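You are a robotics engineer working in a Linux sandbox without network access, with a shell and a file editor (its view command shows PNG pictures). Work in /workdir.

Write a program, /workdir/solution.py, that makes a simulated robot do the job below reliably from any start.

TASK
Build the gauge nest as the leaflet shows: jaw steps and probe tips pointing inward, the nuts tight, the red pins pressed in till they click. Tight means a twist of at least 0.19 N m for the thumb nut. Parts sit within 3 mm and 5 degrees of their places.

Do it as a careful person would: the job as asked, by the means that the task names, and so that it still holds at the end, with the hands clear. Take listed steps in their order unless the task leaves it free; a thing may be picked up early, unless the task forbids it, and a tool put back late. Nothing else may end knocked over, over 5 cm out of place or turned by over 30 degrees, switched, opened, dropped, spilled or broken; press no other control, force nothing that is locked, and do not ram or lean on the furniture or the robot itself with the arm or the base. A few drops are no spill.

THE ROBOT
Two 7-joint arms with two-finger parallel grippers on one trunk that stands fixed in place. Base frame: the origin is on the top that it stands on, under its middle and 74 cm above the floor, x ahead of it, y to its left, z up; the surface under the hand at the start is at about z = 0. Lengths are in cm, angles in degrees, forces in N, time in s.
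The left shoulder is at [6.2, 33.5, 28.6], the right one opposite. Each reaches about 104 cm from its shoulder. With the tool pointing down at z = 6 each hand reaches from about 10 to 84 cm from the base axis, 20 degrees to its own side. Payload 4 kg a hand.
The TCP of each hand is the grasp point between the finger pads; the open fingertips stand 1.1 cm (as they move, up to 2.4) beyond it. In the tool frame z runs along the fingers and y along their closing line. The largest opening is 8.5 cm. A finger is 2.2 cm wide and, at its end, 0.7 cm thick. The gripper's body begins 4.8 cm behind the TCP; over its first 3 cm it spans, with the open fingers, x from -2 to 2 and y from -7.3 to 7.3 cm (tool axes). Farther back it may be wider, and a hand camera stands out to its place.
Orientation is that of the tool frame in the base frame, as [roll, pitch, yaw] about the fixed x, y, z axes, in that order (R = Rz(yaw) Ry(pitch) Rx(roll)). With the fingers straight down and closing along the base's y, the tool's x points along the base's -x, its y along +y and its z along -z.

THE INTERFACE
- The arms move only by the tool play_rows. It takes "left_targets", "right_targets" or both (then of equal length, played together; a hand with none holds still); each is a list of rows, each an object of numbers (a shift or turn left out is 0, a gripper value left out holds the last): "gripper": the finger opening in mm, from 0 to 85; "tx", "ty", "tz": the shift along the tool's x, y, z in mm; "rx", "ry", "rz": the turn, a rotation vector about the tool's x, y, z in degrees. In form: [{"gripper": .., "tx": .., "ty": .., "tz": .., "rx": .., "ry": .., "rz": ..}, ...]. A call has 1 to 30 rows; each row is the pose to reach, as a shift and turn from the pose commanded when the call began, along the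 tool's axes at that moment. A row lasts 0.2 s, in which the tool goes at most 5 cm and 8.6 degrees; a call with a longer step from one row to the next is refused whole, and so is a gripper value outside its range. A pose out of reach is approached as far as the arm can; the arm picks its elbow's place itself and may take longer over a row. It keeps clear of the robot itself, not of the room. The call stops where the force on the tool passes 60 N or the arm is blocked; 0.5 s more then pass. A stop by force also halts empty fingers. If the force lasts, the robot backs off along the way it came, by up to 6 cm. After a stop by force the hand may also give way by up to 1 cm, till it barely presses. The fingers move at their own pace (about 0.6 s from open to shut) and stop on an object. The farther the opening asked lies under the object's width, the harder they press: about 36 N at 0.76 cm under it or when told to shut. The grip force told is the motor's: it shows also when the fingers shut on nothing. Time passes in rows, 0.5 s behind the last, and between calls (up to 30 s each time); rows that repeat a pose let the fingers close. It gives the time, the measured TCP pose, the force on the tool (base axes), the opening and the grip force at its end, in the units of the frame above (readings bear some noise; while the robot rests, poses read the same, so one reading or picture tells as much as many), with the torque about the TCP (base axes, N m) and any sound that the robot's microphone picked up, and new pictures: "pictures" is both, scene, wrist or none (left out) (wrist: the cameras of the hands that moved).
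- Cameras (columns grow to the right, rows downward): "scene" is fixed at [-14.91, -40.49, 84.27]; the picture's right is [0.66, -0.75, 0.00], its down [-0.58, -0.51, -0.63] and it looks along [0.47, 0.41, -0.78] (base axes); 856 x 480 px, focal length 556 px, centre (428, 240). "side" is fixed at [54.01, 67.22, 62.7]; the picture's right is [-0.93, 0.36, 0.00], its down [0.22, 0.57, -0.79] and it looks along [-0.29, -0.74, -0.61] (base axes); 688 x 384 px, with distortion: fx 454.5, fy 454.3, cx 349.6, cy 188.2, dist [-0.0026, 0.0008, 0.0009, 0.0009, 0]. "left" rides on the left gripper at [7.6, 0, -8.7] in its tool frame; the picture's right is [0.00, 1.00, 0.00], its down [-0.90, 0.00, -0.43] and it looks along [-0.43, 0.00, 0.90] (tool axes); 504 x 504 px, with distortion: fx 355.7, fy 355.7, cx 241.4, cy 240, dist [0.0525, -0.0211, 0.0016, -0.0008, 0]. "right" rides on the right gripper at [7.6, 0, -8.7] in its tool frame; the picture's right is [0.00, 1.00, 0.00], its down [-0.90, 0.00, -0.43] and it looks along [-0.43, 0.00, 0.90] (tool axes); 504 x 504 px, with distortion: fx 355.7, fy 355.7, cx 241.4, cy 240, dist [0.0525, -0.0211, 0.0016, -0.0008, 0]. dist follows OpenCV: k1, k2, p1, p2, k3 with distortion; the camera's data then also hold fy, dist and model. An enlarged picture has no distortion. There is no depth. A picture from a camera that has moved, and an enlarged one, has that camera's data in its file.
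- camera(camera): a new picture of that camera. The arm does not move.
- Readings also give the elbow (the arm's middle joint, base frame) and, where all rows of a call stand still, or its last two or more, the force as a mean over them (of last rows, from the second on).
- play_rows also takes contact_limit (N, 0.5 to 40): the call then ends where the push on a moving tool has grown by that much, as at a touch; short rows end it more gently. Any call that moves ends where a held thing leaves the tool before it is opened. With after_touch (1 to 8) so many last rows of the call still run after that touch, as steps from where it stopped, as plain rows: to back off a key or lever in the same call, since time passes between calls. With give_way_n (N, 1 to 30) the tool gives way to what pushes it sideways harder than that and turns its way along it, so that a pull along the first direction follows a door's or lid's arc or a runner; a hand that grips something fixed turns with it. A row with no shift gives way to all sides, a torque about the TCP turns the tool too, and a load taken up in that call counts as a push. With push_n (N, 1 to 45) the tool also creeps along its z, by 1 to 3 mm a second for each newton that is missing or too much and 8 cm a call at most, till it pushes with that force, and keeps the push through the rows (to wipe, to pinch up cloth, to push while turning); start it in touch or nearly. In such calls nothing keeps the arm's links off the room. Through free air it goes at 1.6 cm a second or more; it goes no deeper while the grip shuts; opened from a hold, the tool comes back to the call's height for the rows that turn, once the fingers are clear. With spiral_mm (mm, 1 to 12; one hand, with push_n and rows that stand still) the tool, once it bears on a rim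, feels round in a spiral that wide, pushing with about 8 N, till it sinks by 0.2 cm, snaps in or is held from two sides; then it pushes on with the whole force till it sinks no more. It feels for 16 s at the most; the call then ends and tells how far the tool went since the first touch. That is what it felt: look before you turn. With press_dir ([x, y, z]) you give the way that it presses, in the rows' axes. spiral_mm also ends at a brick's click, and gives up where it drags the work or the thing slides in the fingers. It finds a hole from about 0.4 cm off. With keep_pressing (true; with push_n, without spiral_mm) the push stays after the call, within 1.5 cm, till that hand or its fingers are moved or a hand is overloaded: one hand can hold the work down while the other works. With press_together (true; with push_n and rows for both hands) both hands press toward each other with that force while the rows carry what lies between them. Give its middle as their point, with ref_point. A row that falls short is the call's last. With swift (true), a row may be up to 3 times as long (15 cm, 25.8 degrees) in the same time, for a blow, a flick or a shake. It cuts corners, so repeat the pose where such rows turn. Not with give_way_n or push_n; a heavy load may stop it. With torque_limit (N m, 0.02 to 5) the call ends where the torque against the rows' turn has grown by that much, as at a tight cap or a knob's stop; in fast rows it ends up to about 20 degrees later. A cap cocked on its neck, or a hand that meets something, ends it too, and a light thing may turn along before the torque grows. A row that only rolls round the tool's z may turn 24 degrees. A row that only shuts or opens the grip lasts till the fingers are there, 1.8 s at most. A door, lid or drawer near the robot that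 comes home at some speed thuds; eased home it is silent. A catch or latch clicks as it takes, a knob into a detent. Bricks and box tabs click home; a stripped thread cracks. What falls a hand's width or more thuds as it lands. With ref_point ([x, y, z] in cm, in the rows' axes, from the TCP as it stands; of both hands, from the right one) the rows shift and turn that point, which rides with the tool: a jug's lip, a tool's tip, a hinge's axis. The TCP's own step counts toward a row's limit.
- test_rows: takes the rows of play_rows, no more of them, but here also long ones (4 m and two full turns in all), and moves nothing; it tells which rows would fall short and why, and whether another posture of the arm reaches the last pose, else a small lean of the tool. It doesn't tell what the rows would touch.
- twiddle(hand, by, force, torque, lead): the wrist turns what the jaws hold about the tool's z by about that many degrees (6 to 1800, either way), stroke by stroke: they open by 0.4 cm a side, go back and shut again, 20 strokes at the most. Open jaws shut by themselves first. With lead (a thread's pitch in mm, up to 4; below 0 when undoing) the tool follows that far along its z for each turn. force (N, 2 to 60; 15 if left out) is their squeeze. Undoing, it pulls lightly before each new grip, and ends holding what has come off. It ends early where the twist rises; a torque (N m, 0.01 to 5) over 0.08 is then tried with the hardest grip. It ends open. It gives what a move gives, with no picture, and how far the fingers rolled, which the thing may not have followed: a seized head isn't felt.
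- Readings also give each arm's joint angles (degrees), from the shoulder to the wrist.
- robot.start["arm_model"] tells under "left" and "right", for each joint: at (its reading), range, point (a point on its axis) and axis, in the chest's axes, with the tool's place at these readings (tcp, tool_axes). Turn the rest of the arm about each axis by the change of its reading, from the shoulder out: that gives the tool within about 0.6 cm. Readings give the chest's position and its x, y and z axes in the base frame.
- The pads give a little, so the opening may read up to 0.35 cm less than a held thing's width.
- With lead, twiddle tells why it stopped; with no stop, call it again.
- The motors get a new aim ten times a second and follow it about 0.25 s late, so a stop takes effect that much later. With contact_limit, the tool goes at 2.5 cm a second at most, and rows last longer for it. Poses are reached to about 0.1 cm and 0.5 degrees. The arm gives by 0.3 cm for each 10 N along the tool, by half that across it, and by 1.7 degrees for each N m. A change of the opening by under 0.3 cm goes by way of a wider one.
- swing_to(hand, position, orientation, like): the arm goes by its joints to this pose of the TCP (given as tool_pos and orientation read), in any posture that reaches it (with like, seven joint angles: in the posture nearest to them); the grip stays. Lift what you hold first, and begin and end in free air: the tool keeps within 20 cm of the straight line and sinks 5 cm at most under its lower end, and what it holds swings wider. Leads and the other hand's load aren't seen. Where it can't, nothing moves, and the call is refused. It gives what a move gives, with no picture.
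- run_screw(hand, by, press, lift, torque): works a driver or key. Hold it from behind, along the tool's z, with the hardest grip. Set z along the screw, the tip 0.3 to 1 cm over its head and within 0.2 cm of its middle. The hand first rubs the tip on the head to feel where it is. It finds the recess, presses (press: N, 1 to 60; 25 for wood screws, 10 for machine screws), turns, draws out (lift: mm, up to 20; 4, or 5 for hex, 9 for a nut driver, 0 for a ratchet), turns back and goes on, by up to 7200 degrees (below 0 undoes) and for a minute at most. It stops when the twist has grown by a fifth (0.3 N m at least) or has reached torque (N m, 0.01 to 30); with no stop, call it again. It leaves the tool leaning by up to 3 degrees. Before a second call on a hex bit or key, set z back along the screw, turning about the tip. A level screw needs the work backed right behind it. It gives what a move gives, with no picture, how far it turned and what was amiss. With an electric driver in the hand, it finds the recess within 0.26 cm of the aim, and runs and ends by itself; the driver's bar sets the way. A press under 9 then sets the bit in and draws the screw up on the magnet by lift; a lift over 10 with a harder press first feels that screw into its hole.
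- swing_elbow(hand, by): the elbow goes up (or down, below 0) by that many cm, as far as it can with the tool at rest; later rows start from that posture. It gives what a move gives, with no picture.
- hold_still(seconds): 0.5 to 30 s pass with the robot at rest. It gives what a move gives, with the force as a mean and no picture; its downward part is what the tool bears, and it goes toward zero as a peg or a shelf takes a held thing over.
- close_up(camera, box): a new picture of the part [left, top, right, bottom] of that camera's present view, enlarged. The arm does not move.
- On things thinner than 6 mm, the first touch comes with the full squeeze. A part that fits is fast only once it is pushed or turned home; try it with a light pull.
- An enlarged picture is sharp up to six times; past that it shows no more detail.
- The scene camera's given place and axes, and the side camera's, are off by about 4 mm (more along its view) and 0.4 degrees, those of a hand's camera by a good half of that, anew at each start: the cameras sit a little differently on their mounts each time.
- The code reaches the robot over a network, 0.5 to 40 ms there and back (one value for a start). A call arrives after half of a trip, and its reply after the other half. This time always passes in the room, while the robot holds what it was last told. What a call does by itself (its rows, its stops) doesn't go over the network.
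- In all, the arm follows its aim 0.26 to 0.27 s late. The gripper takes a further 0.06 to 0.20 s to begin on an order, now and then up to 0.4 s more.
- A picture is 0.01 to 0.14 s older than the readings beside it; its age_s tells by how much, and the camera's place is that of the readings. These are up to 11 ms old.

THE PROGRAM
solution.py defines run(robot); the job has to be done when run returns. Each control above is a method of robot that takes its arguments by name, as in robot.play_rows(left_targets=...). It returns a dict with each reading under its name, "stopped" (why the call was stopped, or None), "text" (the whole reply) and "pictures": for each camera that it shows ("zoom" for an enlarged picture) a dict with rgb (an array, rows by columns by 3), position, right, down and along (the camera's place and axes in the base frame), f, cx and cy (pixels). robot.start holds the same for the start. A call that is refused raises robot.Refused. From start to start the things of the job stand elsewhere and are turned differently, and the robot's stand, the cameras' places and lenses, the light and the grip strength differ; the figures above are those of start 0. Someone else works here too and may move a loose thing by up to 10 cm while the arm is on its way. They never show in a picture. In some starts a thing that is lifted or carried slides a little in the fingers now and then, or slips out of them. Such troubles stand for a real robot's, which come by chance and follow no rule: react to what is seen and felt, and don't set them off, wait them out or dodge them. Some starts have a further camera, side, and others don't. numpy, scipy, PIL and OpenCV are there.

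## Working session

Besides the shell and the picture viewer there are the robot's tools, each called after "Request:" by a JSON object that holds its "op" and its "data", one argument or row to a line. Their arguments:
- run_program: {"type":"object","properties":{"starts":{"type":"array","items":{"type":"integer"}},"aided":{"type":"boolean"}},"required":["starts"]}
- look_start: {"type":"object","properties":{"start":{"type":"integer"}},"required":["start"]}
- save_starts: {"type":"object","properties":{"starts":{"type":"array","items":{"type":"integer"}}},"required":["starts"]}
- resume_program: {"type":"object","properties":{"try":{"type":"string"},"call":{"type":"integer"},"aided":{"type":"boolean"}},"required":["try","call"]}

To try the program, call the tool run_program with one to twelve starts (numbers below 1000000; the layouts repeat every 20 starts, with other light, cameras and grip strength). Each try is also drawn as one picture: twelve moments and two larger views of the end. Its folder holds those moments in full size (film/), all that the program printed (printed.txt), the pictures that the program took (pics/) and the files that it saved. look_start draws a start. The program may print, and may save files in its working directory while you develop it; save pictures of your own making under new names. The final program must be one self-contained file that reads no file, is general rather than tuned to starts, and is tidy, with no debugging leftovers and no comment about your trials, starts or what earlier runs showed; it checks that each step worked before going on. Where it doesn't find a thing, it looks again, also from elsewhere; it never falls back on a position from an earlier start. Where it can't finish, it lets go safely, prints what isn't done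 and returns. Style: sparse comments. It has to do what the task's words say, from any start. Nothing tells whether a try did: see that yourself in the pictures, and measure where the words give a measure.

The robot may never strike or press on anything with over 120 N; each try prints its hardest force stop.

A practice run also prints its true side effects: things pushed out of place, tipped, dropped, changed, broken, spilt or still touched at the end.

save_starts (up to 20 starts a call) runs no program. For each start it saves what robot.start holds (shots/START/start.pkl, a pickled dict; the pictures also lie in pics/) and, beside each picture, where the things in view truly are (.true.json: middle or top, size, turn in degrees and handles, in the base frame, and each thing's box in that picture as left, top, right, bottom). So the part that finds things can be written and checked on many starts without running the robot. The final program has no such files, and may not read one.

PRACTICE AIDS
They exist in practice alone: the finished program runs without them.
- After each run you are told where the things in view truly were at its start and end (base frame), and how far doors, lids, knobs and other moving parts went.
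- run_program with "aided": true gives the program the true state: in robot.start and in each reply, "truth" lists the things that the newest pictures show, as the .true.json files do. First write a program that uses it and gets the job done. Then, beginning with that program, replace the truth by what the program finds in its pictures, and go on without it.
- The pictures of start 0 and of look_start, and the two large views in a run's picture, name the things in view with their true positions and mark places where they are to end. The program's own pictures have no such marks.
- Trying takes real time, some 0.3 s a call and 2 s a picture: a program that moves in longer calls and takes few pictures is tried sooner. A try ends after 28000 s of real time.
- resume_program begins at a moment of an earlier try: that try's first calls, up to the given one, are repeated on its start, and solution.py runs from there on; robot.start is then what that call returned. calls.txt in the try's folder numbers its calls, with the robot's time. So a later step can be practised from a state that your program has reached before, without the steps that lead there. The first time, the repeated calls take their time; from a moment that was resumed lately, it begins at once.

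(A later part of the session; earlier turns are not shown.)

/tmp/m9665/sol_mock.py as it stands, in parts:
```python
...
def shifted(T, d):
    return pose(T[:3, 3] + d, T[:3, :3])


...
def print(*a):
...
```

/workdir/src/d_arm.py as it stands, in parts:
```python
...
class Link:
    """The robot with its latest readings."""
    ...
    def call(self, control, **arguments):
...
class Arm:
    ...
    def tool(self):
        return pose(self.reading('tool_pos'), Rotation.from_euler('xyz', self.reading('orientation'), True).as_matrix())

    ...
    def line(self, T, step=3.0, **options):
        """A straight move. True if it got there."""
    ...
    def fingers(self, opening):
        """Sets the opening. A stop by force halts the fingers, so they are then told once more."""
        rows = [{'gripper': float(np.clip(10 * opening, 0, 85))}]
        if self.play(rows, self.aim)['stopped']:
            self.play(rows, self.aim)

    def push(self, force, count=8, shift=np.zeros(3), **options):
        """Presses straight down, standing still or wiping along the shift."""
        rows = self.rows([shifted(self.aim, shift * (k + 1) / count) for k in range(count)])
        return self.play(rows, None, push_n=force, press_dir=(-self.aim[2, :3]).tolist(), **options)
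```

Request:
{"op": "run_program", "data": {
  "starts": [1005,2008,3010,4011,5014,6016,7017,8019,9001,10009,11002,12013]
}}

```text
start 1005: the program ran to its end; ended at 1491 s after 473 calls; force stops 0; side effects: none; picture: runs/038_start1005/film.png
truly, at the start (base frame, cm): centring cone middle [23.2, -11.1, 2.6], turned -104.0 degrees; stepped jaw middle [50.4, -6.2, 0.9], turned 126.0 degrees; gauge probe middle [40.6, 29.3, 0.8], turned -52.0 degrees; stepped jaw middle [16.8, 19.6, 0.9], turned -23.0 degrees; gauge probe middle [23.1, 13.9, 2.0], turned -59.0 degrees; stepped jaw middle [6.2, -7.9, 0.9], turned 127.0 degrees; gauge probe middle [23.8, 38.0, 0.8], turned 110.0 degrees; thumb nut middle [16.5, 12.3, 0.9], turned -153.0 degrees; locking pin middle [21.3, -2.0, 1.5], turned 148.0 degrees; thumb nut middle [37.7, -22.4, 0.9], turned 171.0 degrees; locking pin middle [47.3, 15.2, 1.5], turned -109.0 degrees; thumb nut middle [10.0, -17.9, 0.9], turned -67.0 degrees; locking pin middle [46.7, 0.5, 1.5], turned 96.0 degrees; pin stand middle [40.5, -6.5, 1.3], turned -90.0 degrees; probe rest middle [38.0, 41.5, 1.3], turned -90.0 degrees; leaflet middle [60.8, 19.5, 13.3], turned -90.0 degrees
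truly, at the end (base frame, cm): centring cone middle [33.0, 18.0, 3.8], turned -137.0 degrees; stepped jaw middle [35.7, 22.7, 2.1], turned 60.0 degrees; gauge probe middle [28.7, 10.6, 3.5], turned -120.0 degrees; stepped jaw middle [35.7, 13.4, 2.1], turned -60.0 degrees; gauge probe middle [41.5, 18.0, 3.5], turned 0.0 degrees; stepped jaw middle [27.6, 18.0, 2.1], turned -180.0 degrees; gauge probe middle [28.7, 25.5, 3.5], turned 120.0 degrees; thumb nut middle [36.2, 23.6, 3.8], turned -86.0 degrees; locking pin middle [28.6, 7.8, 4.3], turned 137.0 degrees; thumb nut middle [26.6, 18.0, 3.8], turned 116.0 degrees; locking pin middle [44.0, 19.3, 4.3], turned -72.0 degrees; thumb nut middle [36.2, 12.5, 3.8], turned -104.0 degrees; locking pin middle [26.4, 26.9, 4.3], turned -172.0 degrees; probe rest middle [38.0, 41.5, 1.3], turned -90.0 degrees
Trying again: the jaw slipped out
Trying again: the nut slipped out
Trying again: the probe slipped out
Trying again: no free way for the right arm
The gauge nest is built.

start 2008: the program ran to its end; ended at 1319 s after 405 calls; force stops 0; side effects: none; picture: runs/038_start2008/film.png
truly, at the start (base frame, cm): centring cone middle [42.7, -31.1, 2.6], turned 40.0 degrees; stepped jaw middle [49.1, -18.8, 0.9], turned 81.0 degrees; gauge probe middle [33.7, 0.6, 2.0], turned -49.0 degrees; stepped jaw middle [27.5, -19.1, 0.9], turned 66.0 degrees; gauge probe middle [21.7, 27.6, 0.8], turned 24.0 degrees; stepped jaw middle [28.9, -32.3, 0.9], turned 128.0 degrees; gauge probe middle [47.7, 28.3, 0.8], turned -85.0 degrees; thumb nut middle [16.6, -26.1, 0.9], turned -113.0 degrees; locking pin middle [19.1, 8.2, 1.5], turned 57.0 degrees; thumb nut middle [32.6, -15.1, 0.9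], turned -91.0 degrees; locking pin middle [34.9, -26.0, 1.5], turned -69.0 degrees; thumb nut middle [26.1, -12.0, 0.9], turned -84.0 degrees; locking pin middle [21.4, 1.8, 1.5], turned 65.0 degrees; leaflet middle [61.2, 10.1, 13.3], turned -94.0 degrees; pin stand middle [40.5, -16.5, 1.3], turned -90.0 degrees; probe rest middle [39.0, 28.1, 1.3], turned -107.0 degrees
truly, at the end (base frame, cm): centring cone middle [33.0, 8.0, 3.8], turned 50.0 degrees; stepped jaw middle [35.7, 12.7, 2.1], turned 60.0 degrees; gauge probe middle [28.7, 0.5, 3.5], turned -120.0 degrees; stepped jaw middle [35.7, 3.3, 2.1], turned -60.0 degrees; gauge probe middle [41.5, 8.0, 3.5], turned 0.0 degrees; stepped jaw middle [27.6, 8.0, 2.1], turned -180.0 degrees; gauge probe middle [28.7, 15.4, 3.5], turned 120.0 degrees; thumb nut middle [26.6, 8.0, 3.8], turned -162.0 degrees; locking pin middle [44.1, 9.2, 4.3], turned 116.0 degrees; thumb nut middle [36.2, 13.5, 3.8], turned -69.0 degrees; locking pin middle [28.6, -2.2, 4.3], turned -104.0 degrees; thumb nut middle [36.2, 2.5, 3.8], turned -146.0 degrees; locking pin middle [26.4, 16.9, 4.3], turned 38.0 degrees; probe rest middle [39.0, 28.1, 1.3], turned -107.0 degrees
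Trying again: the probe slipped out
The gauge nest is built.

start 3010: the program ran to its end; ended at 1388 s after 418 calls; force stops 0; side effects: none; picture: runs/038_start3010/film.png
truly, at the start (base frame, cm): centring cone middle [48.0, -24.4, 2.6], turned -133.0 degrees; stepped jaw middle [47.3, -5.1, 0.9], turned 56.0 degrees; gauge probe middle [39.3, 9.7, 2.0], turned 124.0 degrees; stepped jaw middle [25.8, -18.9, 0.9], turned -168.0 degrees; gauge probe middle [47.7, 19.3, 0.8], turned -71.0 degrees; stepped jaw middle [15.3, -30.5, 0.9], turned 79.0 degrees; gauge probe middle [45.9, 30.8, 0.8], turned -113.0 degrees; thumb nut middle [46.3, -13.7, 0.9], turned -62.0 degrees; locking pin middle [26.6, -30.1, 1.5], turned 69.0 degrees; thumb nut middle [5.2, -10.5, 0.9], turned -39.0 degrees; locking pin middle [35.7, -36.9, 1.5], turned -30.0 degrees; thumb nut middle [31.4, -28.2, 0.9], turned -154.0 degrees; locking pin middle [22.0, -11.1, 1.5], turned 33.0 degrees; leaflet middle [62.2, 5.1, 13.3], turned -89.0 degrees; probe rest middle [37.2, 26.9, 1.3], turned -91.0 degrees; pin stand middle [40.5, -21.5, 1.3], turned -90.0 degrees
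truly, at the end (base frame, cm): centring cone middle [33.0, 3.0, 3.8], turned -127.0 degrees; stepped jaw middle [35.6, -1.6, 2.1], turned -60.0 degrees; gauge probe middle [28.7, 10.5, 3.5], turned 120.0 degrees; stepped jaw middle [27.6, 3.0, 2.1], turned -180.0 degrees; gauge probe middle [41.5, 3.0, 3.5], turned 0.0 degrees; stepped jaw middle [35.7, 7.7, 2.1], turned 61.0 degrees; gauge probe middle [28.7, -4.4, 3.5], turned -120.0 degrees; thumb nut middle [36.2, -2.5, 3.8], turned -61.0 degrees; locking pin middle [44.1, 4.3, 4.3], turned 113.0 degrees; thumb nut middle [36.2, 8.6, 3.8], turned 21.0 degrees; locking pin middle [26.4, 11.9, 4.3], turned -41.0 degrees; thumb nut middle [26.6, 3.0, 3.8], turned 166.0 degrees; locking pin middle [28.6, -7.2, 4.3], turned 14.0 degrees; probe rest middle [37.2, 26.9, 1.3], turned -91.0 degrees
Trying again: the jaw slipped out
Trying again: the jaw slipped out
The gauge nest is built.

start 4011: the program ran to its end; ended at 1417 s after 453 calls; force stops 0; side effects: none; picture: runs/038_start4011/film.png
truly, at the start (base frame, cm): centring cone middle [23.5, -7.6, 2.6], turned 104.0 degrees; stepped jaw middle [43.7, -5.1, 0.9], turned 69.0 degrees; gauge probe middle [25.8, 21.5, 0.8], turned 63.0 degrees; stepped jaw middle [5.4, -17.8, 0.9], turned 144.0 degrees; gauge probe middle [35.2, 25.1, 0.8], turned -31.0 degrees; stepped jaw middle [9.3, 2.5, 0.9], turned -35.0 degrees; gauge probe middle [34.0, 11.2, 2.1], turned 23.0 degrees; thumb nut middle [37.3, -29.8, 0.9], turned 135.0 degrees; locking pin middle [17.4, -17.5, 1.5], turned -72.0 degrees; thumb nut middle [20.4, -24.2, 0.9], turned -97.0 degrees; locking pin middle [30.2, -1.0, 2.7], turned -132.0 degrees; thumb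 nut middle [53.8, -23.4, 0.9], turned -106.0 degrees; locking pin middle [47.4, 3.8, 1.5], turned -13.0 degrees; leaflet middle [61.8, 6.3, 13.3], turned -89.0 degrees; pin stand middle [40.5, -16.5, 1.3], turned -90.0 degrees; probe rest middle [40.0, 31.1, 1.3], turned -108.0 degrees
truly, at the end (base frame, cm): centring cone middle [33.0, 8.0, 3.8], turned 74.0 degrees; stepped jaw middle [35.7, 12.7, 2.1], turned 60.0 degrees; gauge probe middle [41.5, 8.0, 3.5], turned 0.0 degrees; stepped jaw middle [27.5, 8.0, 2.1], turned -180.0 degrees; gauge probe middle [28.8, 15.4, 3.5], turned 120.0 degrees; stepped jaw middle [35.8, 3.3, 2.1], turned -60.0 degrees; gauge probe middle [28.7, 0.5, 3.5], turned -120.0 degrees; thumb nut middle [26.6, 8.0, 3.8], turned 99.0 degrees; locking pin middle [26.4, 16.9, 4.3], turned -93.0 degrees; thumb nut middle [36.2, 2.5, 3.8], turned -96.0 degrees; locking pin middle [28.6, -2.2, 4.3], turned 169.0 degrees; thumb nut middle [36.2, 13.5, 3.8], turned -58.0 degrees; locking pin middle [44.1, 9.3, 4.3], turned -32.0 degrees; probe rest middle [40.0, 31.1, 1.3], turned -108.0 degrees
Trying again: the jaw slipped out
Trying again: the probe slipped out
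The gauge nest is built.

start 5014: the program ran to its end; ended at 1462 s after 439 calls; force stops 0; side effects: none; picture: runs/038_start5014/film.png
truly, at the start (base frame, cm): centring cone middle [25.2, 3.1, 2.6], turned -48.0 degrees; stepped jaw middle [15.2, 9.4, 0.9], turned -123.0 degrees; gauge probe middle [22.4, 19.3, 2.2], turned -180.0 degrees; stepped jaw middle [31.5, -9.4, 0.9], turned 1.0 degrees; gauge probe middle [38.0, 49.6, 0.8], turned -165.0 degrees; stepped jaw middle [12.8, -1.7, 0.9], turned 151.0 degrees; gauge probe middle [41.5, 13.1, 2.0], turned 107.0 degrees; thumb nut middle [52.5, -15.9, 0.9], turned -163.0 degrees; locking pin middle [50.7, -6.2, 1.5], turned -31.0 degrees; thumb nut middle [42.2, 3.0, 0.9], turned -15.0 degrees; locking pin middle [28.9, -19.8, 1.5], turned -175.0 degrees; thumb nut middle [22.3, -9.6, 0.9], turned -51.0 degrees; locking pin middle [48.0, 12.1, 1.5], turned 116.0 degrees; leaflet middle [60.9, 18.0, 13.3], turned -90.0 degrees; pin stand middle [40.5, -6.5, 1.3], turned -90.0 degrees; probe rest middle [38.0, 41.5, 1.3], turned -90.0 degrees
truly, at the end (base frame, cm): centring cone middle [33.0, 18.0, 3.8], turned -39.0 degrees; stepped jaw middle [35.7, 13.3, 2.1], turned -60.0 degrees; gauge probe middle [41.5, 18.0, 3.5], turned 0.0 degrees; stepped jaw middle [35.7, 22.7, 2.1], turned 60.0 degrees; gauge probe middle [28.7, 25.4, 3.5], turned 120.0 degrees; stepped jaw middle [27.6, 18.0, 2.1], turned -180.0 degrees; gauge probe middle [28.8, 10.6, 3.5], turned -120.0 degrees; thumb nut middle [26.6, 18.0, 3.8], turned -175.0 degrees; locking pin middle [44.1, 19.3, 4.3], turned -50.0 degrees; thumb nut middle [36.2, 12.5, 3.8], turned -39.0 degrees; locking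 pin middle [26.4, 26.9, 4.3], turned 55.0 degrees; thumb nut middle [36.2, 23.5, 3.8], turned -78.0 degrees; locking pin middle [28.6, 7.8, 4.3], turned 98.0 degrees; probe rest middle [38.0, 41.5, 1.3], turned -90.0 degrees
Trying again: the probe slipped out
Trying again: the pin slipped out
Trying again: no free way for the right arm
Trying again: no free way for the right arm
Trying again: no free way for the right arm
Stopped: the pin does not come fast
Not done: pin 2

start 6016: the program ran to its end; ended at 2022 s after 490 calls; force stops 0; side effects: none; picture: runs/038_start6016/film.png
truly, at the start (base frame, cm): centring cone middle [8.5, -23.0, 2.6], turned -43.0 degrees; stepped jaw middle [45.7, -14.4, 0.9], turned -14.0 degrees; gauge probe middle [36.7, 9.5, 2.0], turned -78.0 degrees; stepped jaw middle [10.7, -4.7, 0.9], turned 2.0 degrees; gauge probe middle [22.0, 41.6, 0.8], turned -163.0 degrees; stepped jaw middle [9.6, -11.8, 0.9], turned 23.0 degrees; gauge probe middle [42.1, 43.3, 0.9], turned 53.0 degrees; thumb nut middle [36.7, 1.6, 0.9], turned 95.0 degrees; locking pin middle [29.1, 19.9, 2.7], turned 144.0 degrees; thumb nut middle [22.9, -26.7, 0.9], turned -176.0 degrees; locking pin middle [33.5, -20.6, 1.5], turned 5.0 degrees; thumb nut middle [11.3, 11.5, 0.9], turned 162.0 degrees; locking pin middle [15.0, -0.5, 1.5], turned 33.0 degrees; pin stand middle [35.5, -11.5, 1.3], turned -90.0 degrees; leaflet middle [55.0, 14.7, 13.3], turned -90.0 degrees; probe rest middle [33.2, 37.8, 1.3], turned -91.0 degrees
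truly, at the end (base frame, cm): centring cone middle [28.0, 13.0, 3.8], turned -38.0 degrees; stepped jaw middle [22.6, 13.0, 2.1], turned -180.0 degrees; gauge probe middle [36.5, 13.1, 3.5], turned 0.0 degrees; stepped jaw middle [30.7, 8.3, 2.1], turned -60.0 degrees; gauge probe middle [23.7, 20.4, 3.5], turned 120.0 degrees; stepped jaw middle [30.7, 17.7, 2.1], turned 60.0 degrees; gauge probe middle [23.7, 5.6, 3.5], turned -120.0 degrees; thumb nut middle [21.6, 13.0, 3.8], turned 91.0 degrees; locking pin middle [23.6, 2.8, 4.3], turned 144.0 degrees; thumb nut middle [31.2, 7.5, 3.8], turned 176.0 degrees; locking pin middle [21.4, 21.9, 4.3], turned 23.0 degrees; thumb nut middle [31.2, 18.6, 3.8], turned 136.0 degrees; locking pin middle [39.1, 14.3, 4.3], turned 55.0 degrees; probe rest middle [33.2, 37.8, 1.3], turned -91.0 degrees
Trying again: the jaw slipped out
Trying again: the jaw slipped out
Trying again: the jaw slipped out
The gauge nest is built.

start 7017: the program ran to its end; ended at 1555 s after 504 calls; force stops 0; side effects: none; picture: runs/038_start7017/film.png
truly, at the start (base frame, cm): centring cone middle [45.6, 10.2, 2.6], turned 66.0 degrees; stepped jaw middle [13.5, 8.3, 0.9], turned 28.0 degrees; gauge probe middle [42.7, 26.5, 0.8], turned 129.0 degrees; stepped jaw middle [14.8, -25.0, 0.9], turned -48.0 degrees; gauge probe middle [25.2, 22.3, 2.0], turned 169.0 degrees; stepped jaw middle [26.1, 2.3, 0.9], turned -19.0 degrees; gauge probe middle [29.1, 33.1, 0.8], turned -39.0 degrees; thumb nut middle [52.1, -22.5, 0.9], turned -117.0 degrees; locking pin middle [32.3, 20.0, 2.7], turned -4.0 degrees; thumb nut middle [19.5, -8.7, 0.9], turned -167.0 degrees; locking pin middle [17.2, -3.8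, 1.5], turned -146.0 degrees; thumb nut middle [50.2, -10.1, 0.9], turned 78.0 degrees; locking pin middle [21.3, 10.7, 1.5], turned 158.0 degrees; pin stand middle [40.5, -6.5, 1.3], turned -90.0 degrees; leaflet middle [60.8, 17.8, 13.3], turned -89.0 degrees; probe rest middle [38.0, 41.5, 1.3], turned -90.0 degrees
truly, at the end (base frame, cm): centring cone middle [33.0, 18.0, 3.8], turned 84.0 degrees; stepped jaw middle [35.7, 13.4, 2.1], turned -60.0 degrees; gauge probe middle [28.7, 10.6, 3.5], turned -120.0 degrees; stepped jaw middle [27.5, 18.0, 2.1], turned 180.0 degrees; gauge probe middle [28.7, 25.3, 3.5], turned 120.0 degrees; stepped jaw middle [35.7, 22.7, 2.1], turned 60.0 degrees; gauge probe middle [41.6, 18.1, 3.5], turned 0.0 degrees; thumb nut middle [26.6, 18.0, 3.8], turned -123.0 degrees; locking pin middle [44.0, 19.3, 4.3], turned 108.0 degrees; thumb nut middle [36.2, 12.5, 3.8], turned -177.0 degrees; locking pin middle [26.3, 27.0, 4.3], turned -97.0 degrees; thumb nut middle [36.2, 23.6, 3.8], turned 84.0 degrees; locking pin middle [28.6, 7.8, 4.3], turned 146.0 degrees; probe rest middle [38.0, 41.5, 1.3], turned -90.0 degrees
Trying again: the probe could not be taken
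Trying again: the probe could not be taken
Trying again: the pin slipped out
The gauge nest is built.

start 8019: the program ran to its end; ended at 1405 s after 406 calls; force stops 0; side effects: none; picture: runs/038_start8019/film.png
truly, at the start (base frame, cm): centring cone middle [42.9, -24.4, 2.6], turned -141.0 degrees; stepped jaw middle [1.9, -20.5, 0.9], turned -76.0 degrees; gauge probe middle [24.8, 4.4, 2.0], turned 163.0 degrees; stepped jaw middle [39.3, -3.9, 0.9], turned -13.0 degrees; gauge probe middle [42.7, 21.4, 0.8], turned 131.0 degrees; stepped jaw middle [11.0, 4.8, 0.9], turned -138.0 degrees; gauge probe middle [20.4, 11.6, 2.0], turned -18.0 degrees; thumb nut middle [25.9, -20.1, 0.9], turned 5.0 degrees; locking pin middle [28.1, -1.2, 2.7], turned 60.0 degrees; thumb nut middle [20.2, -6.5, 0.9], turned 177.0 degrees; locking pin middle [14.0, -12.5, 1.5], turned -24.0 degrees; thumb nut middle [30.3, -39.6, 0.9], turned -48.0 degrees; locking pin middle [43.1, -10.6, 1.5], turned 39.0 degrees; leaflet middle [56.6, 4.9, 13.3], turned -88.0 degrees; pin stand middle [35.5, -16.5, 1.3], turned -90.0 degrees; probe rest middle [33.0, 31.5, 1.3], turned -90.0 degrees
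truly, at the end (base frame, cm): centring cone middle [28.0, 8.0, 3.8], turned -144.0 degrees; stepped jaw middle [30.7, 12.7, 2.1], turned 60.0 degrees; gauge probe middle [23.8, 15.4, 3.5], turned 120.0 degrees; stepped jaw middle [30.7, 3.4, 2.1], turned -60.0 degrees; gauge probe middle [23.7, 0.5, 3.5], turned -120.0 degrees; stepped jaw middle [22.6, 8.0, 2.1], turned -180.0 degrees; gauge probe middle [36.5, 8.0, 3.5], turned 0.0 degrees; thumb nut middle [31.2, 13.6, 3.8], turned 20.0 degrees; locking pin middle [39.1, 9.3, 4.3], turned 76.0 degrees; thumb nut middle [21.6, 8.0, 3.8], turned 139.0 degrees; locking pin middle [23.6, -2.2, 4.3], turned -22.0 degrees; thumb nut middle [31.2, 2.5, 3.8], turned -93.0 degrees; locking pin middle [21.4, 16.9, 4.3], turned 121.0 degrees; probe rest middle [33.0, 31.5, 1.3], turned -90.0 degrees
The gauge nest is built.

start 9001: the program ran to its end; ended at 1447 s after 426 calls; force stops 0; side effects: none; picture: runs/038_start9001/film.png
truly, at the start (base frame, cm): centring cone middle [18.1, -34.1, 2.6], turned -176.0 degrees; stepped jaw middle [43.9, -35.9, 0.9], turned 142.0 degrees; gauge probe middle [31.9, 37.3, 0.8], turned 124.0 degrees; stepped jaw middle [15.6, -9.5, 0.9], turned -136.0 degrees; gauge probe middle [25.5, 27.5, 0.8], turned -31.0 degrees; stepped jaw middle [35.3, -31.8, 0.9], turned 175.0 degrees; gauge probe middle [21.9, 16.6, 0.8], turned -119.0 degrees; thumb nut middle [41.6, -16.6, 0.9], turned 5.0 degrees; locking pin middle [29.7, 10.7, 2.7], turned -84.0 degrees; thumb nut middle [16.9, -20.4, 0.9], turned -118.0 degrees; locking pin middle [50.6, 4.3, 1.1], turned -46.0 degrees; thumb nut middle [24.0, -12.5, 0.9], turned 155.0 degrees; locking pin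 middle [48.0, 8.5, 1.5], turned -103.0 degrees; leaflet middle [62.6, 11.8, 13.3], turned -91.0 degrees; pin stand middle [43.9, -7.3, 1.3], turned -125.0 degrees; probe rest middle [41.0, 33.0, 1.3], turned -87.0 degrees
truly, at the end (base frame, cm): centring cone middle [33.0, 8.0, 3.8], turned -163.0 degrees; stepped jaw middle [35.7, 12.7, 2.1], turned 60.0 degrees; gauge probe middle [28.8, 15.4, 3.5], turned 120.0 degrees; stepped jaw middle [35.7, 3.3, 2.1], turned -60.0 degrees; gauge probe middle [41.5, 8.0, 3.5], turned 0.0 degrees; stepped jaw middle [27.6, 8.0, 2.1], turned 180.0 degrees; gauge probe middle [28.7, 0.6, 3.5], turned -120.0 degrees; thumb nut middle [26.6, 8.0, 3.8], turned 56.0 degrees; locking pin middle [44.0, 9.3, 4.3], turned -126.0 degrees; thumb nut middle [36.2, 2.5, 3.8], turned -110.0 degrees; locking pin middle [26.4, 16.9, 4.3], turned -83.0 degrees; thumb nut middle [36.2, 13.6, 3.8], turned 93.0 degrees; locking pin middle [28.6, -2.2, 4.3], turned 145.0 degrees; probe rest middle [41.0, 33.0, 1.3], turned -87.0 degrees
The gauge nest is built.

start 10009: the program ran to its end; ended at 1486 s after 497 calls; force stops 0; side effects: none; picture: runs/038_start10009/film.png
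truly, at the start (base frame, cm): centring cone middle [48.6, -37.4, 2.6], turned -118.0 degrees; stepped jaw middle [24.0, -13.6, 0.9], turned 95.0 degrees; gauge probe middle [27.4, 24.0, 0.8], turned 60.0 degrees; stepped jaw middle [14.0, 1.6, 0.9], turned 26.0 degrees; gauge probe middle [30.1, 11.6, 0.8], turned 43.0 degrees; stepped jaw middle [2.5, -24.3, 0.9], turned 26.0 degrees; gauge probe middle [42.6, 13.0, 0.8], turned -176.0 degrees; thumb nut middle [17.3, -10.7, 0.9], turned 158.0 degrees; locking pin middle [31.8, -32.7, 1.5], turned -127.0 degrees; thumb nut middle [27.7, -21.7, 0.9], turned -30.0 degrees; locking pin middle [43.6, -9.5, 1.5], turned 15.0 degrees; thumb nut middle [38.9, -16.7, 0.9], turned 12.0 degrees; locking pin middle [37.6, 0.1, 2.7], turned 71.0 degrees; leaflet middle [60.3, -5.2, 13.3], turned -84.0 degrees; pin stand middle [40.5, -26.5, 1.3], turned -90.0 degrees; probe rest middle [38.0, 21.5, 1.3], turned -90.0 degrees
truly, at the end (base frame, cm): centring cone middle [33.0, -1.9, 3.8], turned -123.0 degrees; stepped jaw middle [27.6, -2.0, 2.1], turned -180.0 degrees; gauge probe middle [41.5, -1.9, 3.5], turned 0.0 degrees; stepped jaw middle [35.6, -6.6, 2.1], turned -60.0 degrees; gauge probe middle [28.8, -9.4, 3.5], turned -120.0 degrees; stepped jaw middle [35.7, 2.7, 2.1], turned 60.0 degrees; gauge probe middle [28.8, 5.4, 3.5], turned 120.0 degrees; thumb nut middle [36.2, -7.5, 3.8], turned 80.0 degrees; locking pin middle [26.4, 7.0, 4.3], turned -137.0 degrees; thumb nut middle [36.2, 3.6, 3.8], turned -89.0 degrees; locking pin middle [28.6, -12.2, 4.3], turned 25.0 degrees; thumb nut middle [26.6, -2.0, 3.8], turned 32.0 degrees; locking pin middle [44.0, -0.7, 4.3], turned 86.0 degrees
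The gauge nest is built.

start 11002: the program ran to its end; ended at 1442 s after 455 calls; force stops 0; side effects: none; picture: runs/038_start11002/film.png
truly, at the start (base frame, cm): centring cone middle [49.3, -29.1, 2.6], turned -177.0 degrees; stepped jaw middle [17.1, -0.6, 0.9], turned -125.0 degrees; gauge probe middle [43.7, 28.3, 1.2], turned 2.0 degrees; stepped jaw middle [24.5, -36.5, 0.9], turned -39.0 degrees; gauge probe middle [30.0, 16.8, 1.4], turned 73.0 degrees; stepped jaw middle [9.9, -25.4, 0.9], turned 94.0 degrees; gauge probe middle [45.3, 8.1, 1.5], turned 59.0 degrees; thumb nut middle [47.0, -15.3, 0.9], turned -46.0 degrees; locking pin middle [31.5, -20.1, 1.5], turned -89.0 degrees; thumb nut middle [33.5, -36.3, 0.9], turned -122.0 degrees; locking pin middle [40.1, 0.5, 2.7], turned -68.0 degrees; thumb nut middle [56.0, -21.8, 0.9], turned -54.0 degrees; locking pin middle [50.5, -0.5, 1.5], turned -138.0 degrees; leaflet middle [60.9, 3.0, 13.3], turned -90.0 degrees; pin stand middle [40.5, -21.5, 1.3], turned -90.0 degrees; probe rest middle [37.0, 31.4, 1.3], turned -108.0 degrees
truly, at the end (base frame, cm): centring cone middle [33.0, 3.0, 3.8], turned -160.0 degrees; stepped jaw middle [35.7, 7.6, 2.1], turned 60.0 degrees; gauge probe middle [41.5, 3.0, 3.5], turned 0.0 degrees; stepped jaw middle [35.7, -1.6, 2.1], turned -60.0 degrees; gauge probe middle [28.7, 10.4, 3.5], turned 120.0 degrees; stepped jaw middle [27.5, 3.0, 2.1], turned -180.0 degrees; gauge probe middle [28.7, -4.4, 3.5], turned -120.0 degrees; thumb nut middle [36.2, -2.5, 3.8], turned -38.0 degrees; locking pin middle [28.6, -7.2, 4.3], turned -114.0 degrees; thumb nut middle [36.2, 8.6, 3.8], turned -154.0 degrees; locking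 pin middle [26.4, 11.9, 4.3], turned -84.0 degrees; thumb nut middle [26.6, 3.0, 3.8], turned -5.0 degrees; locking pin middle [44.1, 4.3, 4.3], turned -148.0 degrees; probe rest middle [37.0, 31.4, 1.3], turned -108.0 degrees
The gauge nest is built.

start 12013: the program ran to its end; ended at 1340 s after 403 calls; force stops 0; side effects: none; picture: runs/038_start12013/film.png
truly, at the start (base frame, cm): centring cone middle [25.3, -16.5, 2.6], turned 79.0 degrees; stepped jaw middle [47.2, 11.1, 0.9], turned 150.0 degrees; gauge probe middle [30.3, 15.0, 2.0], turned -5.0 degrees; stepped jaw middle [51.4, -14.4, 0.9], turned -114.0 degrees; gauge probe middle [26.7, 44.6, 0.8], turned -32.0 degrees; stepped jaw middle [13.1, -7.8, 0.9], turned 10.0 degrees; gauge probe middle [45.2, 13.7, 1.5], turned -132.0 degrees; thumb nut middle [34.7, -13.2, 0.9], turned -95.0 degrees; locking pin middle [20.6, 5.3, 1.5], turned 120.0 degrees; thumb nut middle [35.4, -0.8, 0.9], turned -95.0 degrees; locking pin middle [27.4, -24.3, 1.5], turned 53.0 degrees; thumb nut middle [16.6, -21.2, 0.9], turned -45.0 degrees; locking pin middle [19.2, -5.6, 1.5], turned 38.0 degrees; leaflet middle [62.1, 18.4, 13.3], turned -91.0 degrees; pin stand middle [40.5, -6.5, 1.3], turned -90.0 degrees; probe rest middle [38.0, 41.5, 1.3], turned -90.0 degrees
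truly, at the end (base frame, cm): centring cone middle [33.0, 18.0, 3.8], turned 60.0 degrees; stepped jaw middle [35.7, 22.7, 2.1], turned 60.0 degrees; gauge probe middle [41.5, 18.0, 3.5], turned 0.0 degrees; stepped jaw middle [27.6, 18.0, 2.1], turned -180.0 degrees; gauge probe middle [28.8, 10.6, 3.5], turned -120.0 degrees; stepped jaw middle [35.7, 13.4, 2.1], turned -60.0 degrees; gauge probe middle [28.7, 25.5, 3.5], turned 120.0 degrees; thumb nut middle [26.6, 18.0, 3.8], turned -126.0 degrees; locking pin middle [28.6, 7.8, 4.3], turned 134.0 degrees; thumb nut middle [36.2, 23.6, 3.8], turned -90.0 degrees; locking pin middle [44.1, 19.3, 4.3], turned 84.0 degrees; thumb nut middle [36.2, 12.5, 3.8], turned 2.0 degrees; locking pin middle [26.4, 26.9, 4.3], turned 20.0 degrees; probe rest middle [38.0, 41.5, 1.3], turned -90.0 degrees
The gauge nest is built.
```

```bash
cd /workdir && cp solution.py tools/final_038.py && cp -r src src_038 && cmp solution.py runs/038_start5014/solution.py && echo same && cat runs/038_start5014/printed.txt && tail -75 runs/038_start5014/calls.txt | awk '{printf "%s %s %s | ", $1,$2,$4; if (NR%6==0) print ""}'; echo; echo 6016; grep twiddle runs/038_start6016/calls.txt | awk '{printf "%s %s | ", $1,$2}'
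```

```text
same
Trying again: the probe slipped out
Trying again: the pin slipped out
Trying again: no free way for the right arm
Trying again: no free way for the right arm
Trying again: no free way for the right arm
Stopped: the pin does not come fast
Not done: pin 2
364 1276.8 close_up | 365 1278.0 play_rows | 366 1279.7 play_rows | 367 1281.1 play_rows | 368 1283.2 play_rows | 369 1284.8 play_rows | 
370 1285.9 play_rows | 371 1286.9 play_rows | 372 1286.9 close_up | 373 1292.2 swing_to | 374 1294.7 swing_to | 375 1295.9 play_rows | 
376 1295.9 close_up | 377 1296.5 close_up | 378 1299.7 play_rows | 379 1301.1 play_rows | 380 1301.1 close_up | 381 1303.0 play_rows | 
382 1304.2 play_rows | 383 1305.3 play_rows | 384 1306.3 play_rows | 385 1309.4 swing_to | 386 1310.5 play_rows | 387 1312.7 swing_to | 
388 1314.0 play_rows | 389 1314.0 close_up | 390 1328.0 swing_to | 391 1328.0 close_up | 392 1328.9 close_up | 393 1337.6 play_rows | 
394 1339.0 play_rows | 395 1339.0 close_up | 396 1340.9 play_rows | 397 1341.9 play_rows | 398 1343.0 play_rows | 399 1344.0 play_rows | 
400 1348.6 swing_to | 401 1360.0 swing_to | 402 1360.0 close_up | 403 1362.8 play_rows | 404 1365.8 play_rows | 405 1366.9 play_rows | 
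406 1368.1 play_rows | 407 1369.0 play_rows | 408 1369.8 play_rows | 409 1382.0 swing_to | 410 1383.4 play_rows | 411 1383.4 close_up | 
412 1384.0 close_up | 413 1390.0 play_rows | 414 1391.3 play_rows | 415 1391.3 close_up | 416 1393.3 play_rows | 417 1394.5 play_rows | 
418 1395.6 play_rows | 419 1396.5 play_rows | 420 1403.9 swing_to | 421 1411.5 swing_to | 422 1411.5 close_up | 423 1414.0 play_rows | 
424 1415.9 play_rows | 425 1417.1 play_rows | 426 1418.7 swing_to | 427 1418.8 close_up | 428 1421.0 play_rows | 429 1423.2 play_rows | 
430 1439.0 play_rows | 431 1441.2 play_rows | 432 1443.0 play_rows | 433 1444.2 play_rows | 434 1445.5 play_rows | 435 1445.5 close_up | 
436 1449.6 play_rows | 437 1452.5 play_rows | 438 1462.5 swing_to | 
6016
245 560.7 | 246 633.8 | 247 705.2 | 248 712.8 | 249 727.8 | 276 833.7 | 277 906.0 | 278 983.0 | 279 1041.9 | 286 1117.3 | 287 1124.8 | 288 1131.5 | 318 1252.4 | 319 1324.4 | 320 1397.8 | 321 1476.9 | 328 1549.3 | 329 1609.8 | 330 1673.1 | 331 1730.0 | 338 1778.1 | 339 1785.3 | 340 1792.3 | 
```

View /workdir/runs/038_start5014/film.png

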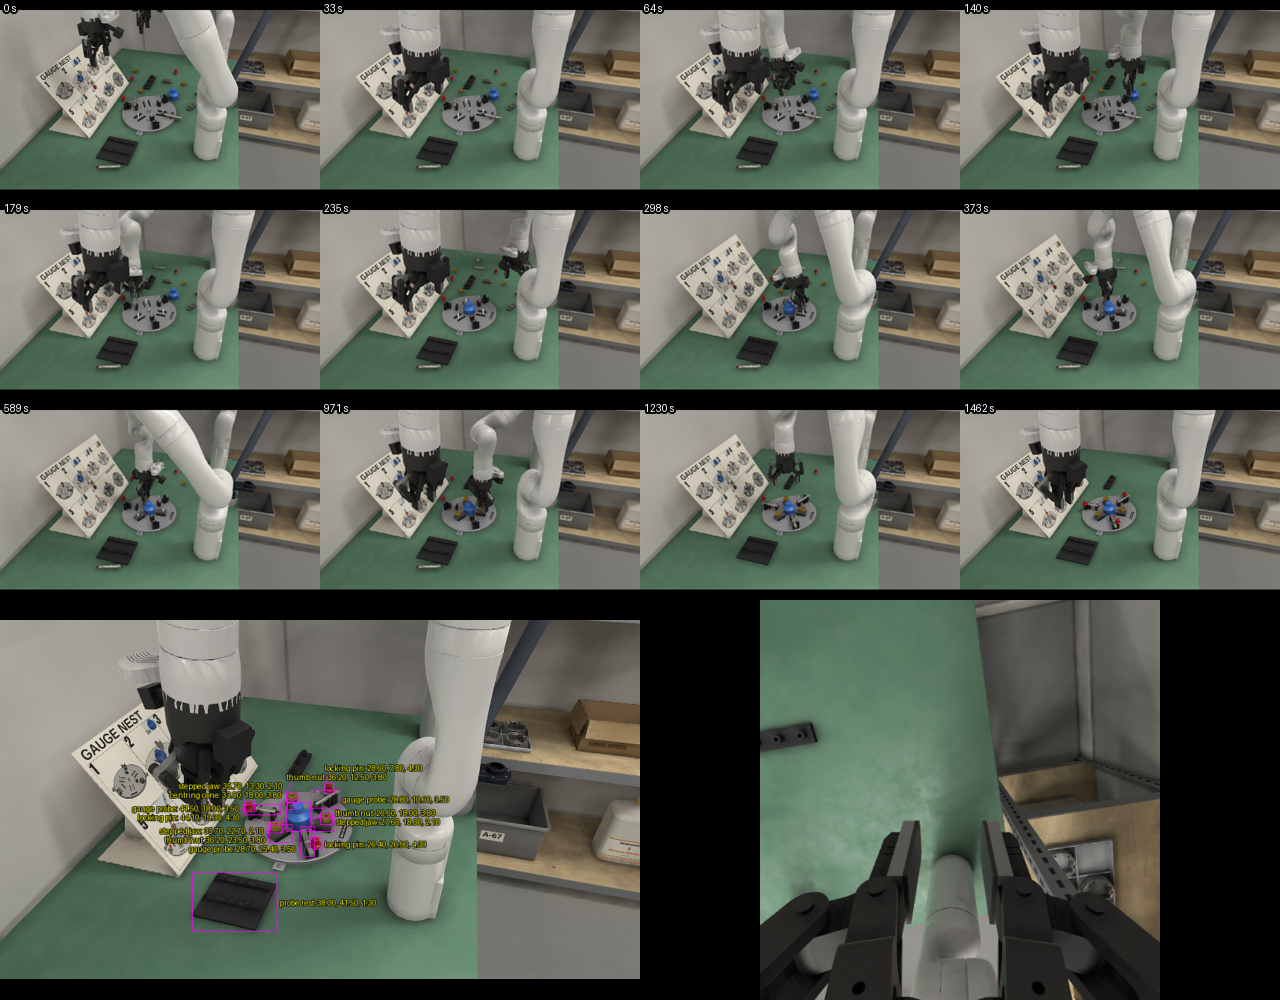

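```bash
cd /workdir && sed -n 36,122p src/b_models.py && sed -n 309,345p runs/038_start6016/calls.txt | awk '{printf "%s %s %s | ", $1,$2,$4; if (NR%6==0) print ""}'; cat > solution.py <<'E'
def run(robot):
    print('\n'.join(l for l in robot.start['text'].split('\n') if not l.startswith(('chest', 'left_elbow', 'right_elbow'))))
E
```

```text
def jaw_shape():
    """The step is at the +x end."""
    s = Shape(0.15).box((-2.4, 1.28), (-0.98, 0.98), (0, 1.8), METAL)
    s.box((1.28, 2.36), (-0.98, 0.98), (0, 1.0), METAL)
    for z, y in ((0, -0.63), (1.8, 0.63)):
        s.ring(0.38, z, pose([JAW_HOLE, 0, 0]), flat=True).line((1.35, y, 1.0), (2.3, y, 1.0), flat=True)
    seam = [(1.28, -0.98, 0.95), (1.28, -0.98, 0), (1.28, 0.98, 0), (1.28, 0.98, 0.95)]
    for a, b in zip(seam, seam[1:]):
        s.line(a, b, flat=True)
    return s


def nut_shape():
    s = Shape(0.12).lathe([(0.73, 0), (0.73, 0.65)], GOLD).lathe([(1.21, 0.65), (1.21, 1.72)], GOLD)
    return s.ring(0.37, 1.72, flat=True).ring(0.37, 0, flat=True)


def probe_shape():
    """The red tip is at the +z end."""
    s = Shape(0.15).lathe([(0.4, -4.4), (0.55, -4.2), (0.56, -3.23)], CAP)
    s.lathe([(0.6, -3.23), (0.6, 3.16)], METAL).lathe([(0.835, -1.32), (0.835, -0.93)], METAL)
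    return s.lathe([(0.335, 3.16), (0.29, 3.85)], DARK).lathe([(0.19, 3.85), (0.19, 4.22), (0.06, 4.33)], RED)


def pin_shape():
    s = Shape(0.1).lathe([(0.18, 0), (0.27, 0.12), (0.27, 1.35)], METAL)
    return s.lathe([(1.1, 1.35), (1.1, 1.69)], RED).lathe([(0.745, 1.69), (0.745, 2.87), (0.62, 3.0)], RED)


def stand_shape():
    s = Shape(0.4).box((-6.2, 6.2), (-1.8, 1.8), (0, 0.6), DARK)
    for x in (-4, 0, 4):
        s.lathe([(0.85, 0.6), (0.85, 2.5)], DARK, pose([x, 0, 0]))
    return s


def rest_shape():
    s = Shape(0.5).box((-5.5, 5.5), (-6.2, 6.2), (0, 0.8), DARK)
    for y in (-2.2, 2.2):
        s.box((-4.9, 4.9), (y - 0.45, y + 0.45), (0.8, 2.5), DARK, edges=False)
    return s


def leaflet_shape():
    """An easel whose front foot lies along x, leaning back toward +y."""
    s = Shape(1.0).prism(-21, 21, [(0, 0), (0.3, 0), (1.1, 1.6), (0.8, 1.6)], METAL)
    s.prism(-21, 21, [(0.8, 1.6), (1.1, 1.6), (13.6, 26.5), (13.3, 26.5)], ANY)
    return s.prism(-21, 21, [(0.3, 0), (19.3, 0), (19.3, 0.3), (13.6, 26.5)], ANY, edges=False)


SHAPES = dict(plate=plate_shape(), cone=cone_shape(), jaw=jaw_shape(), nut=nut_shape(), probe=probe_shape(),
              pin=pin_shape(), stand=stand_shape(), rest=rest_shape(), leaflet=leaflet_shape())


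Seat = collections.namedtuple('Seat', 'kind index')
COUNT = dict(cone=1, jaw=3, nut=3, probe=3, pin=3, stand=1, rest=1)
PARTS = ('cone', 'jaw', 'nut', 'probe', 'pin')
ROUND = ('cone', 'nut', 'probe', 'pin')
SEATS = [Seat(kind, i) for kind in PARTS for i in range(COUNT[kind])]
# Height above its seat at which a part first meets the plate's fittings, and up to which it counts as put on.
ENTRY = dict(cone=2.0, jaw=3.1, nut=1.3, probe=1.15, pin=1.35)
SETTLED = dict(cone=0.25, jaw=0.25, nut=1.07, probe=0.17, pin=0.95)
# The directions in each thing that can point up when it rests, the usual one first.
RESTS = dict(cone=[Z, X, unit([1, 0, -0.56]), -Z], jaw=[Z, Y, -Y, -Z, X], nut=[Z, unit([1, 0, 0.74]), X, -Z],
             probe=[unit([1, 0, -0.055])], pin=[Z, unit([1, 0, -0.29]), unit([1, 0, 0.65]), -Z], stand=[Z], rest=[Z])


def seat_pose(seat):
    """A part's place on the plate."""
    cradle, stud = turn(Z, 120 * seat.index), turn(Z, 120 * seat.index + 60) @ pose([STUD_RADIUS, 0, PLATE_TOP])
    return dict(cone=pose([0, 0, PLATE_TOP]), jaw=stud @ turn(Z, 180) @ pose([-JAW_HOLE, 0, 0]),
                nut=stud @ pose([0, 0, 1.8]), probe=cradle @ pose([8.535, 0, 3.48]) @ turn(Y, -90),
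                pin=cradle @ pose([11.07, 1.25, 2.78]))[seat.kind]


class Thing:
    def __init__(self, kind, T, shape=None):
        self.kind, self.T, self.shape = kind, T, shape or SHAPES[kind]
        self.views, self.score, self.seat, self.fast, self.setbacks, self.moves = [], 0.0, None, False, 0, 0
        self.centre, self.size = self.shape.bounds.mean(0), np.ptp(self.shape.bounds, axis=0).max() / 2

    @property
    def middle(self):
        return apply(self.T, self.centre)

309 1172.6 play_rows | 310 1173.7 play_rows | 311 1174.8 play_rows | 312 1175.8 play_rows | 313 1175.8 close_up | 314 1183.2 swing_to | 
315 1187.4 swing_to | 316 1188.1 play_rows | 317 1190.2 play_rows | 318 1252.4 twiddle | 319 1324.4 twiddle | 320 1397.8 twiddle | 
321 1476.9 twiddle | 322 1478.1 play_rows | 323 1479.1 play_rows | 324 1479.1 close_up | 325 1482.0 swing_to | 326 1483.2 play_rows | 
327 1485.4 play_rows | 328 1549.3 twiddle | 329 1609.8 twiddle | 330 1673.1 twiddle | 331 1730.0 twiddle | 332 1731.1 play_rows | 
333 1732.0 play_rows | 334 1732.0 close_up | 335 1737.6 swing_to | 336 1738.8 play_rows | 337 1740.9 play_rows | 338 1778.1 twiddle | 
339 1785.3 twiddle | 340 1792.3 twiddle | 341 1793.4 play_rows | 342 1794.3 play_rows | 343 1794.3 close_up | 344 1797.2 swing_to | 
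345 1798.3 play_rows | 
```

Request:
{"op": "resume_program", "data": {
  "try": "038_start6016",
  "call": 321
}}

```text
start 6016: the program ran to its end; ended at 1477 s after 0 calls; force stops 0; side effects: none; picture: runs/039_start6016/film.png
truly, at the start (base frame, cm): centring cone middle [8.5, -23.0, 2.6], turned -43.0 degrees; stepped jaw middle [45.7, -14.4, 0.9], turned -14.0 degrees; gauge probe middle [36.7, 9.5, 2.0], turned -78.0 degrees; stepped jaw middle [10.7, -4.7, 0.9], turned 2.0 degrees; gauge probe middle [22.0, 41.6, 0.8], turned -163.0 degrees; stepped jaw middle [9.6, -11.8, 0.9], turned 23.0 degrees; gauge probe middle [42.1, 43.3, 0.9], turned 53.0 degrees; thumb nut middle [36.7, 1.6, 0.9], turned 95.0 degrees; locking pin middle [29.1, 19.9, 2.7], turned 144.0 degrees; thumb nut middle [22.9, -26.7, 0.9], turned -176.0 degrees; locking pin middle [33.5, -20.6, 1.5], turned 5.0 degrees; thumb nut middle [11.3, 11.5, 0.9], turned 162.0 degrees; locking pin middle [15.0, -0.5, 1.5], turned 33.0 degrees; pin stand middle [35.5, -11.5, 1.3], turned -90.0 degrees; leaflet middle [55.0, 14.7, 13.3], turned -90.0 degrees; probe rest middle [33.2, 37.8, 1.3], turned -91.0 degrees
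truly, at the end (base frame, cm): centring cone middle [28.0, 13.0, 3.8], turned -38.0 degrees; stepped jaw middle [22.6, 13.0, 2.1], turned -180.0 degrees; gauge probe middle [42.0, -26.9, 0.8], turned -90.0 degrees; stepped jaw middle [30.7, 8.3, 2.1], turned -60.0 degrees; gauge probe middle [22.0, 41.6, 0.8], turned -163.0 degrees; stepped jaw middle [30.7, 17.7, 2.1], turned 60.0 degrees; gauge probe middle [42.1, 43.3, 0.9], turned 53.0 degrees; thumb nut middle [21.6, 13.0, 3.8], turned 99.0 degrees; locking pin middle [26.0, -7.1, 1.5], turned 151.0 degrees; thumb nut middle [31.2, 7.5, 3.8], turned 176.0 degrees; locking pin middle [33.5, -20.6, 1.5], turned 5.0 degrees; thumb nut middle [31.2, 18.6, 3.8], turned 136.0 degrees; locking pin middle [15.0, -0.5, 1.5], turned 33.0 degrees; probe rest middle [33.2, 37.8, 1.3], turned -91.0 degrees; pin stand middle [35.5, -11.5, 1.3], turned -90.0 degrees; leaflet middle [55.0, 14.7, 13.3], turned -90.0 degrees
t: 1476.9
left_tool_pos: [32.03, 52.99, 34.04]
left_orientation: [-179.9, -9.8, -22.4]
left_wrist_force: [-0.3, -0.1, 0.0]
left_mean force: [-0.21, -0.01, 0.02]
left_moment: [-0.01, -0.01, -0.01]
left_gripper_width: 2.97
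left_grasp_force: 0.0
left_joint angles: [-33.6, -0.8, 12.6, 102.1, -9.2, 75.3, 70.6]
right_tool_pos: [21.6, 12.98, 6.08]
right_orientation: [-179.7, -0.6, -7.4]
right_wrist_force: [-0.2, 0.8, 0.4]
right_mean force: [0.12, -0.16, -0.06]
right_moment: [0.02, 0.02, -0.03]
right_gripper_width: 3.72
right_grasp_force: 0.0
right_joint angles: [78.6, 40.8, 11.2, 98.0, -10.3, 41.8, -69.8]
fingers rolled: 642.0
strokes: 7
```

Request:
{"op": "resume_program", "data": {
  "try": "038_start5014",
  "call": 430
}}

```text
start 5014: the program ran to its end; ended at 1430 s after 0 calls; force stops 0; side effects: gn pin2 is still touched; picture: runs/040_start5014/film.png
truly, at the start (base frame, cm): centring cone middle [25.2, 3.1, 2.6], turned -48.0 degrees; stepped jaw middle [15.2, 9.4, 0.9], turned -123.0 degrees; gauge probe middle [22.4, 19.3, 2.2], turned -180.0 degrees; stepped jaw middle [31.5, -9.4, 0.9], turned 1.0 degrees; gauge probe middle [38.0, 49.6, 0.8], turned -165.0 degrees; stepped jaw middle [12.8, -1.7, 0.9], turned 151.0 degrees; gauge probe middle [41.5, 13.1, 2.0], turned 107.0 degrees; thumb nut middle [52.5, -15.9, 0.9], turned -163.0 degrees; locking pin middle [50.7, -6.2, 1.5], turned -31.0 degrees; thumb nut middle [42.2, 3.0, 0.9], turned -15.0 degrees; locking pin middle [28.9, -19.8, 1.5], turned -175.0 degrees; thumb nut middle [22.3, -9.6, 0.9], turned -51.0 degrees; locking pin middle [48.0, 12.1, 1.5], turned 116.0 degrees; leaflet middle [60.9, 18.0, 13.3], turned -90.0 degrees; pin stand middle [40.5, -6.5, 1.3], turned -90.0 degrees; probe rest middle [38.0, 41.5, 1.3], turned -90.0 degrees
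truly, at the end (base frame, cm): centring cone middle [33.0, 18.0, 3.8], turned -39.0 degrees; stepped jaw middle [35.7, 13.3, 2.1], turned -60.0 degrees; gauge probe middle [41.5, 18.0, 3.5], turned 0.0 degrees; stepped jaw middle [35.7, 22.7, 2.1], turned 60.0 degrees; gauge probe middle [28.7, 25.4, 3.5], turned 120.0 degrees; stepped jaw middle [27.6, 18.0, 2.1], turned -180.0 degrees; gauge probe middle [28.8, 10.6, 3.5], turned -120.0 degrees; thumb nut middle [26.6, 18.0, 3.8], turned -175.0 degrees; locking pin middle [44.1, 19.3, 4.3], turned -50.0 degrees; thumb nut middle [36.2, 12.5, 3.8], turned -39.0 degrees; locking pin middle [26.4, 26.9, 4.7], turned 50.0 degrees; thumb nut middle [36.2, 23.5, 3.8], turned -78.0 degrees; locking pin middle [28.6, 7.8, 4.3], turned 98.0 degrees; probe rest middle [38.0, 41.5, 1.3], turned -90.0 degrees; leaflet middle [60.9, 18.0, 13.3], turned -90.0 degrees; pin stand middle [40.5, -6.5, 1.3], turned -90.0 degrees
t: 1430.1
left_tool_pos: [32.01, 53.02, 34.01]
left_orientation: [180.0, -10.0, -22.6]
left_wrist_force: [0.1, -0.1, -0.6]
left_mean force: [-0.14, 0.02, 0.06]
left_moment: [-0.01, 0.0, 0.0]
left_gripper_width: 2.07
left_grasp_force: 0.0
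left_joint angles: [-37.5, -0.7, 9.0, 102.0, -9.5, 75.3, 71.3]
right_tool_pos: [24.68, 26.06, 5.68]
right_orientation: [-177.8, -63.0, 24.0]
right_wrist_force: [0.4, 0.9, 0.3]
right_mean force: [-0.72, -0.96, 6.81]
right_moment: [-0.01, 0.02, 0.01]
right_gripper_width: 2.15
right_grasp_force: 26.3
right_joint angles: [97.9, 60.5, 1.0, 100.0, -81.9, -57.6, 20.6]
right joints allow a turn about the tool's z of: [200.0, -110.0]
the right tool went since the first touch: [-0.02, -0.06, -0.48]
stopped in row 2 (right hand): it sank and bears again, or is held from two sides; the commanded pose is now the measured one
```

```bash
cd /workdir && cp tools/final_038.py solution.py
```

```text
(no output)
```

```bash
cd /workdir && cp tools/final_038.py solution.py && cat >> solution.py <<'E'


def run(robot):
    link = Link(robot); arm = Arm(link, 'right')
    def show(tag, r):
        print(tag, r['t'], r['right_tool_pos'], r['right_grasp_force'], ' | '.join(l for l in r['text'].split('\n') if not l.startswith(('t:', 'left', 'right', 'chest')))[:220])
    if arm.tool[2, 2] > -0.8:
        arm.line(shifted(arm.aim, -0.4 * Z), 0.16, contact_limit=6); show('lower', link.reply)
        show('push', arm.push(22))
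        return
    for q in (0.19, 0.21, 0.21, 0.23, 0.23, 0.25, 0.25, 0.28, 0.21, 0.21):
        r = link.call('twiddle', hand='right', by=90, force=15, lead=1.0, torque=q); show(q, r)
    arm.aim = arm.tool; arm.fingers(0); show('shut', link.reply); arm.fingers(3.6)
E
```

```text
(no output)
```

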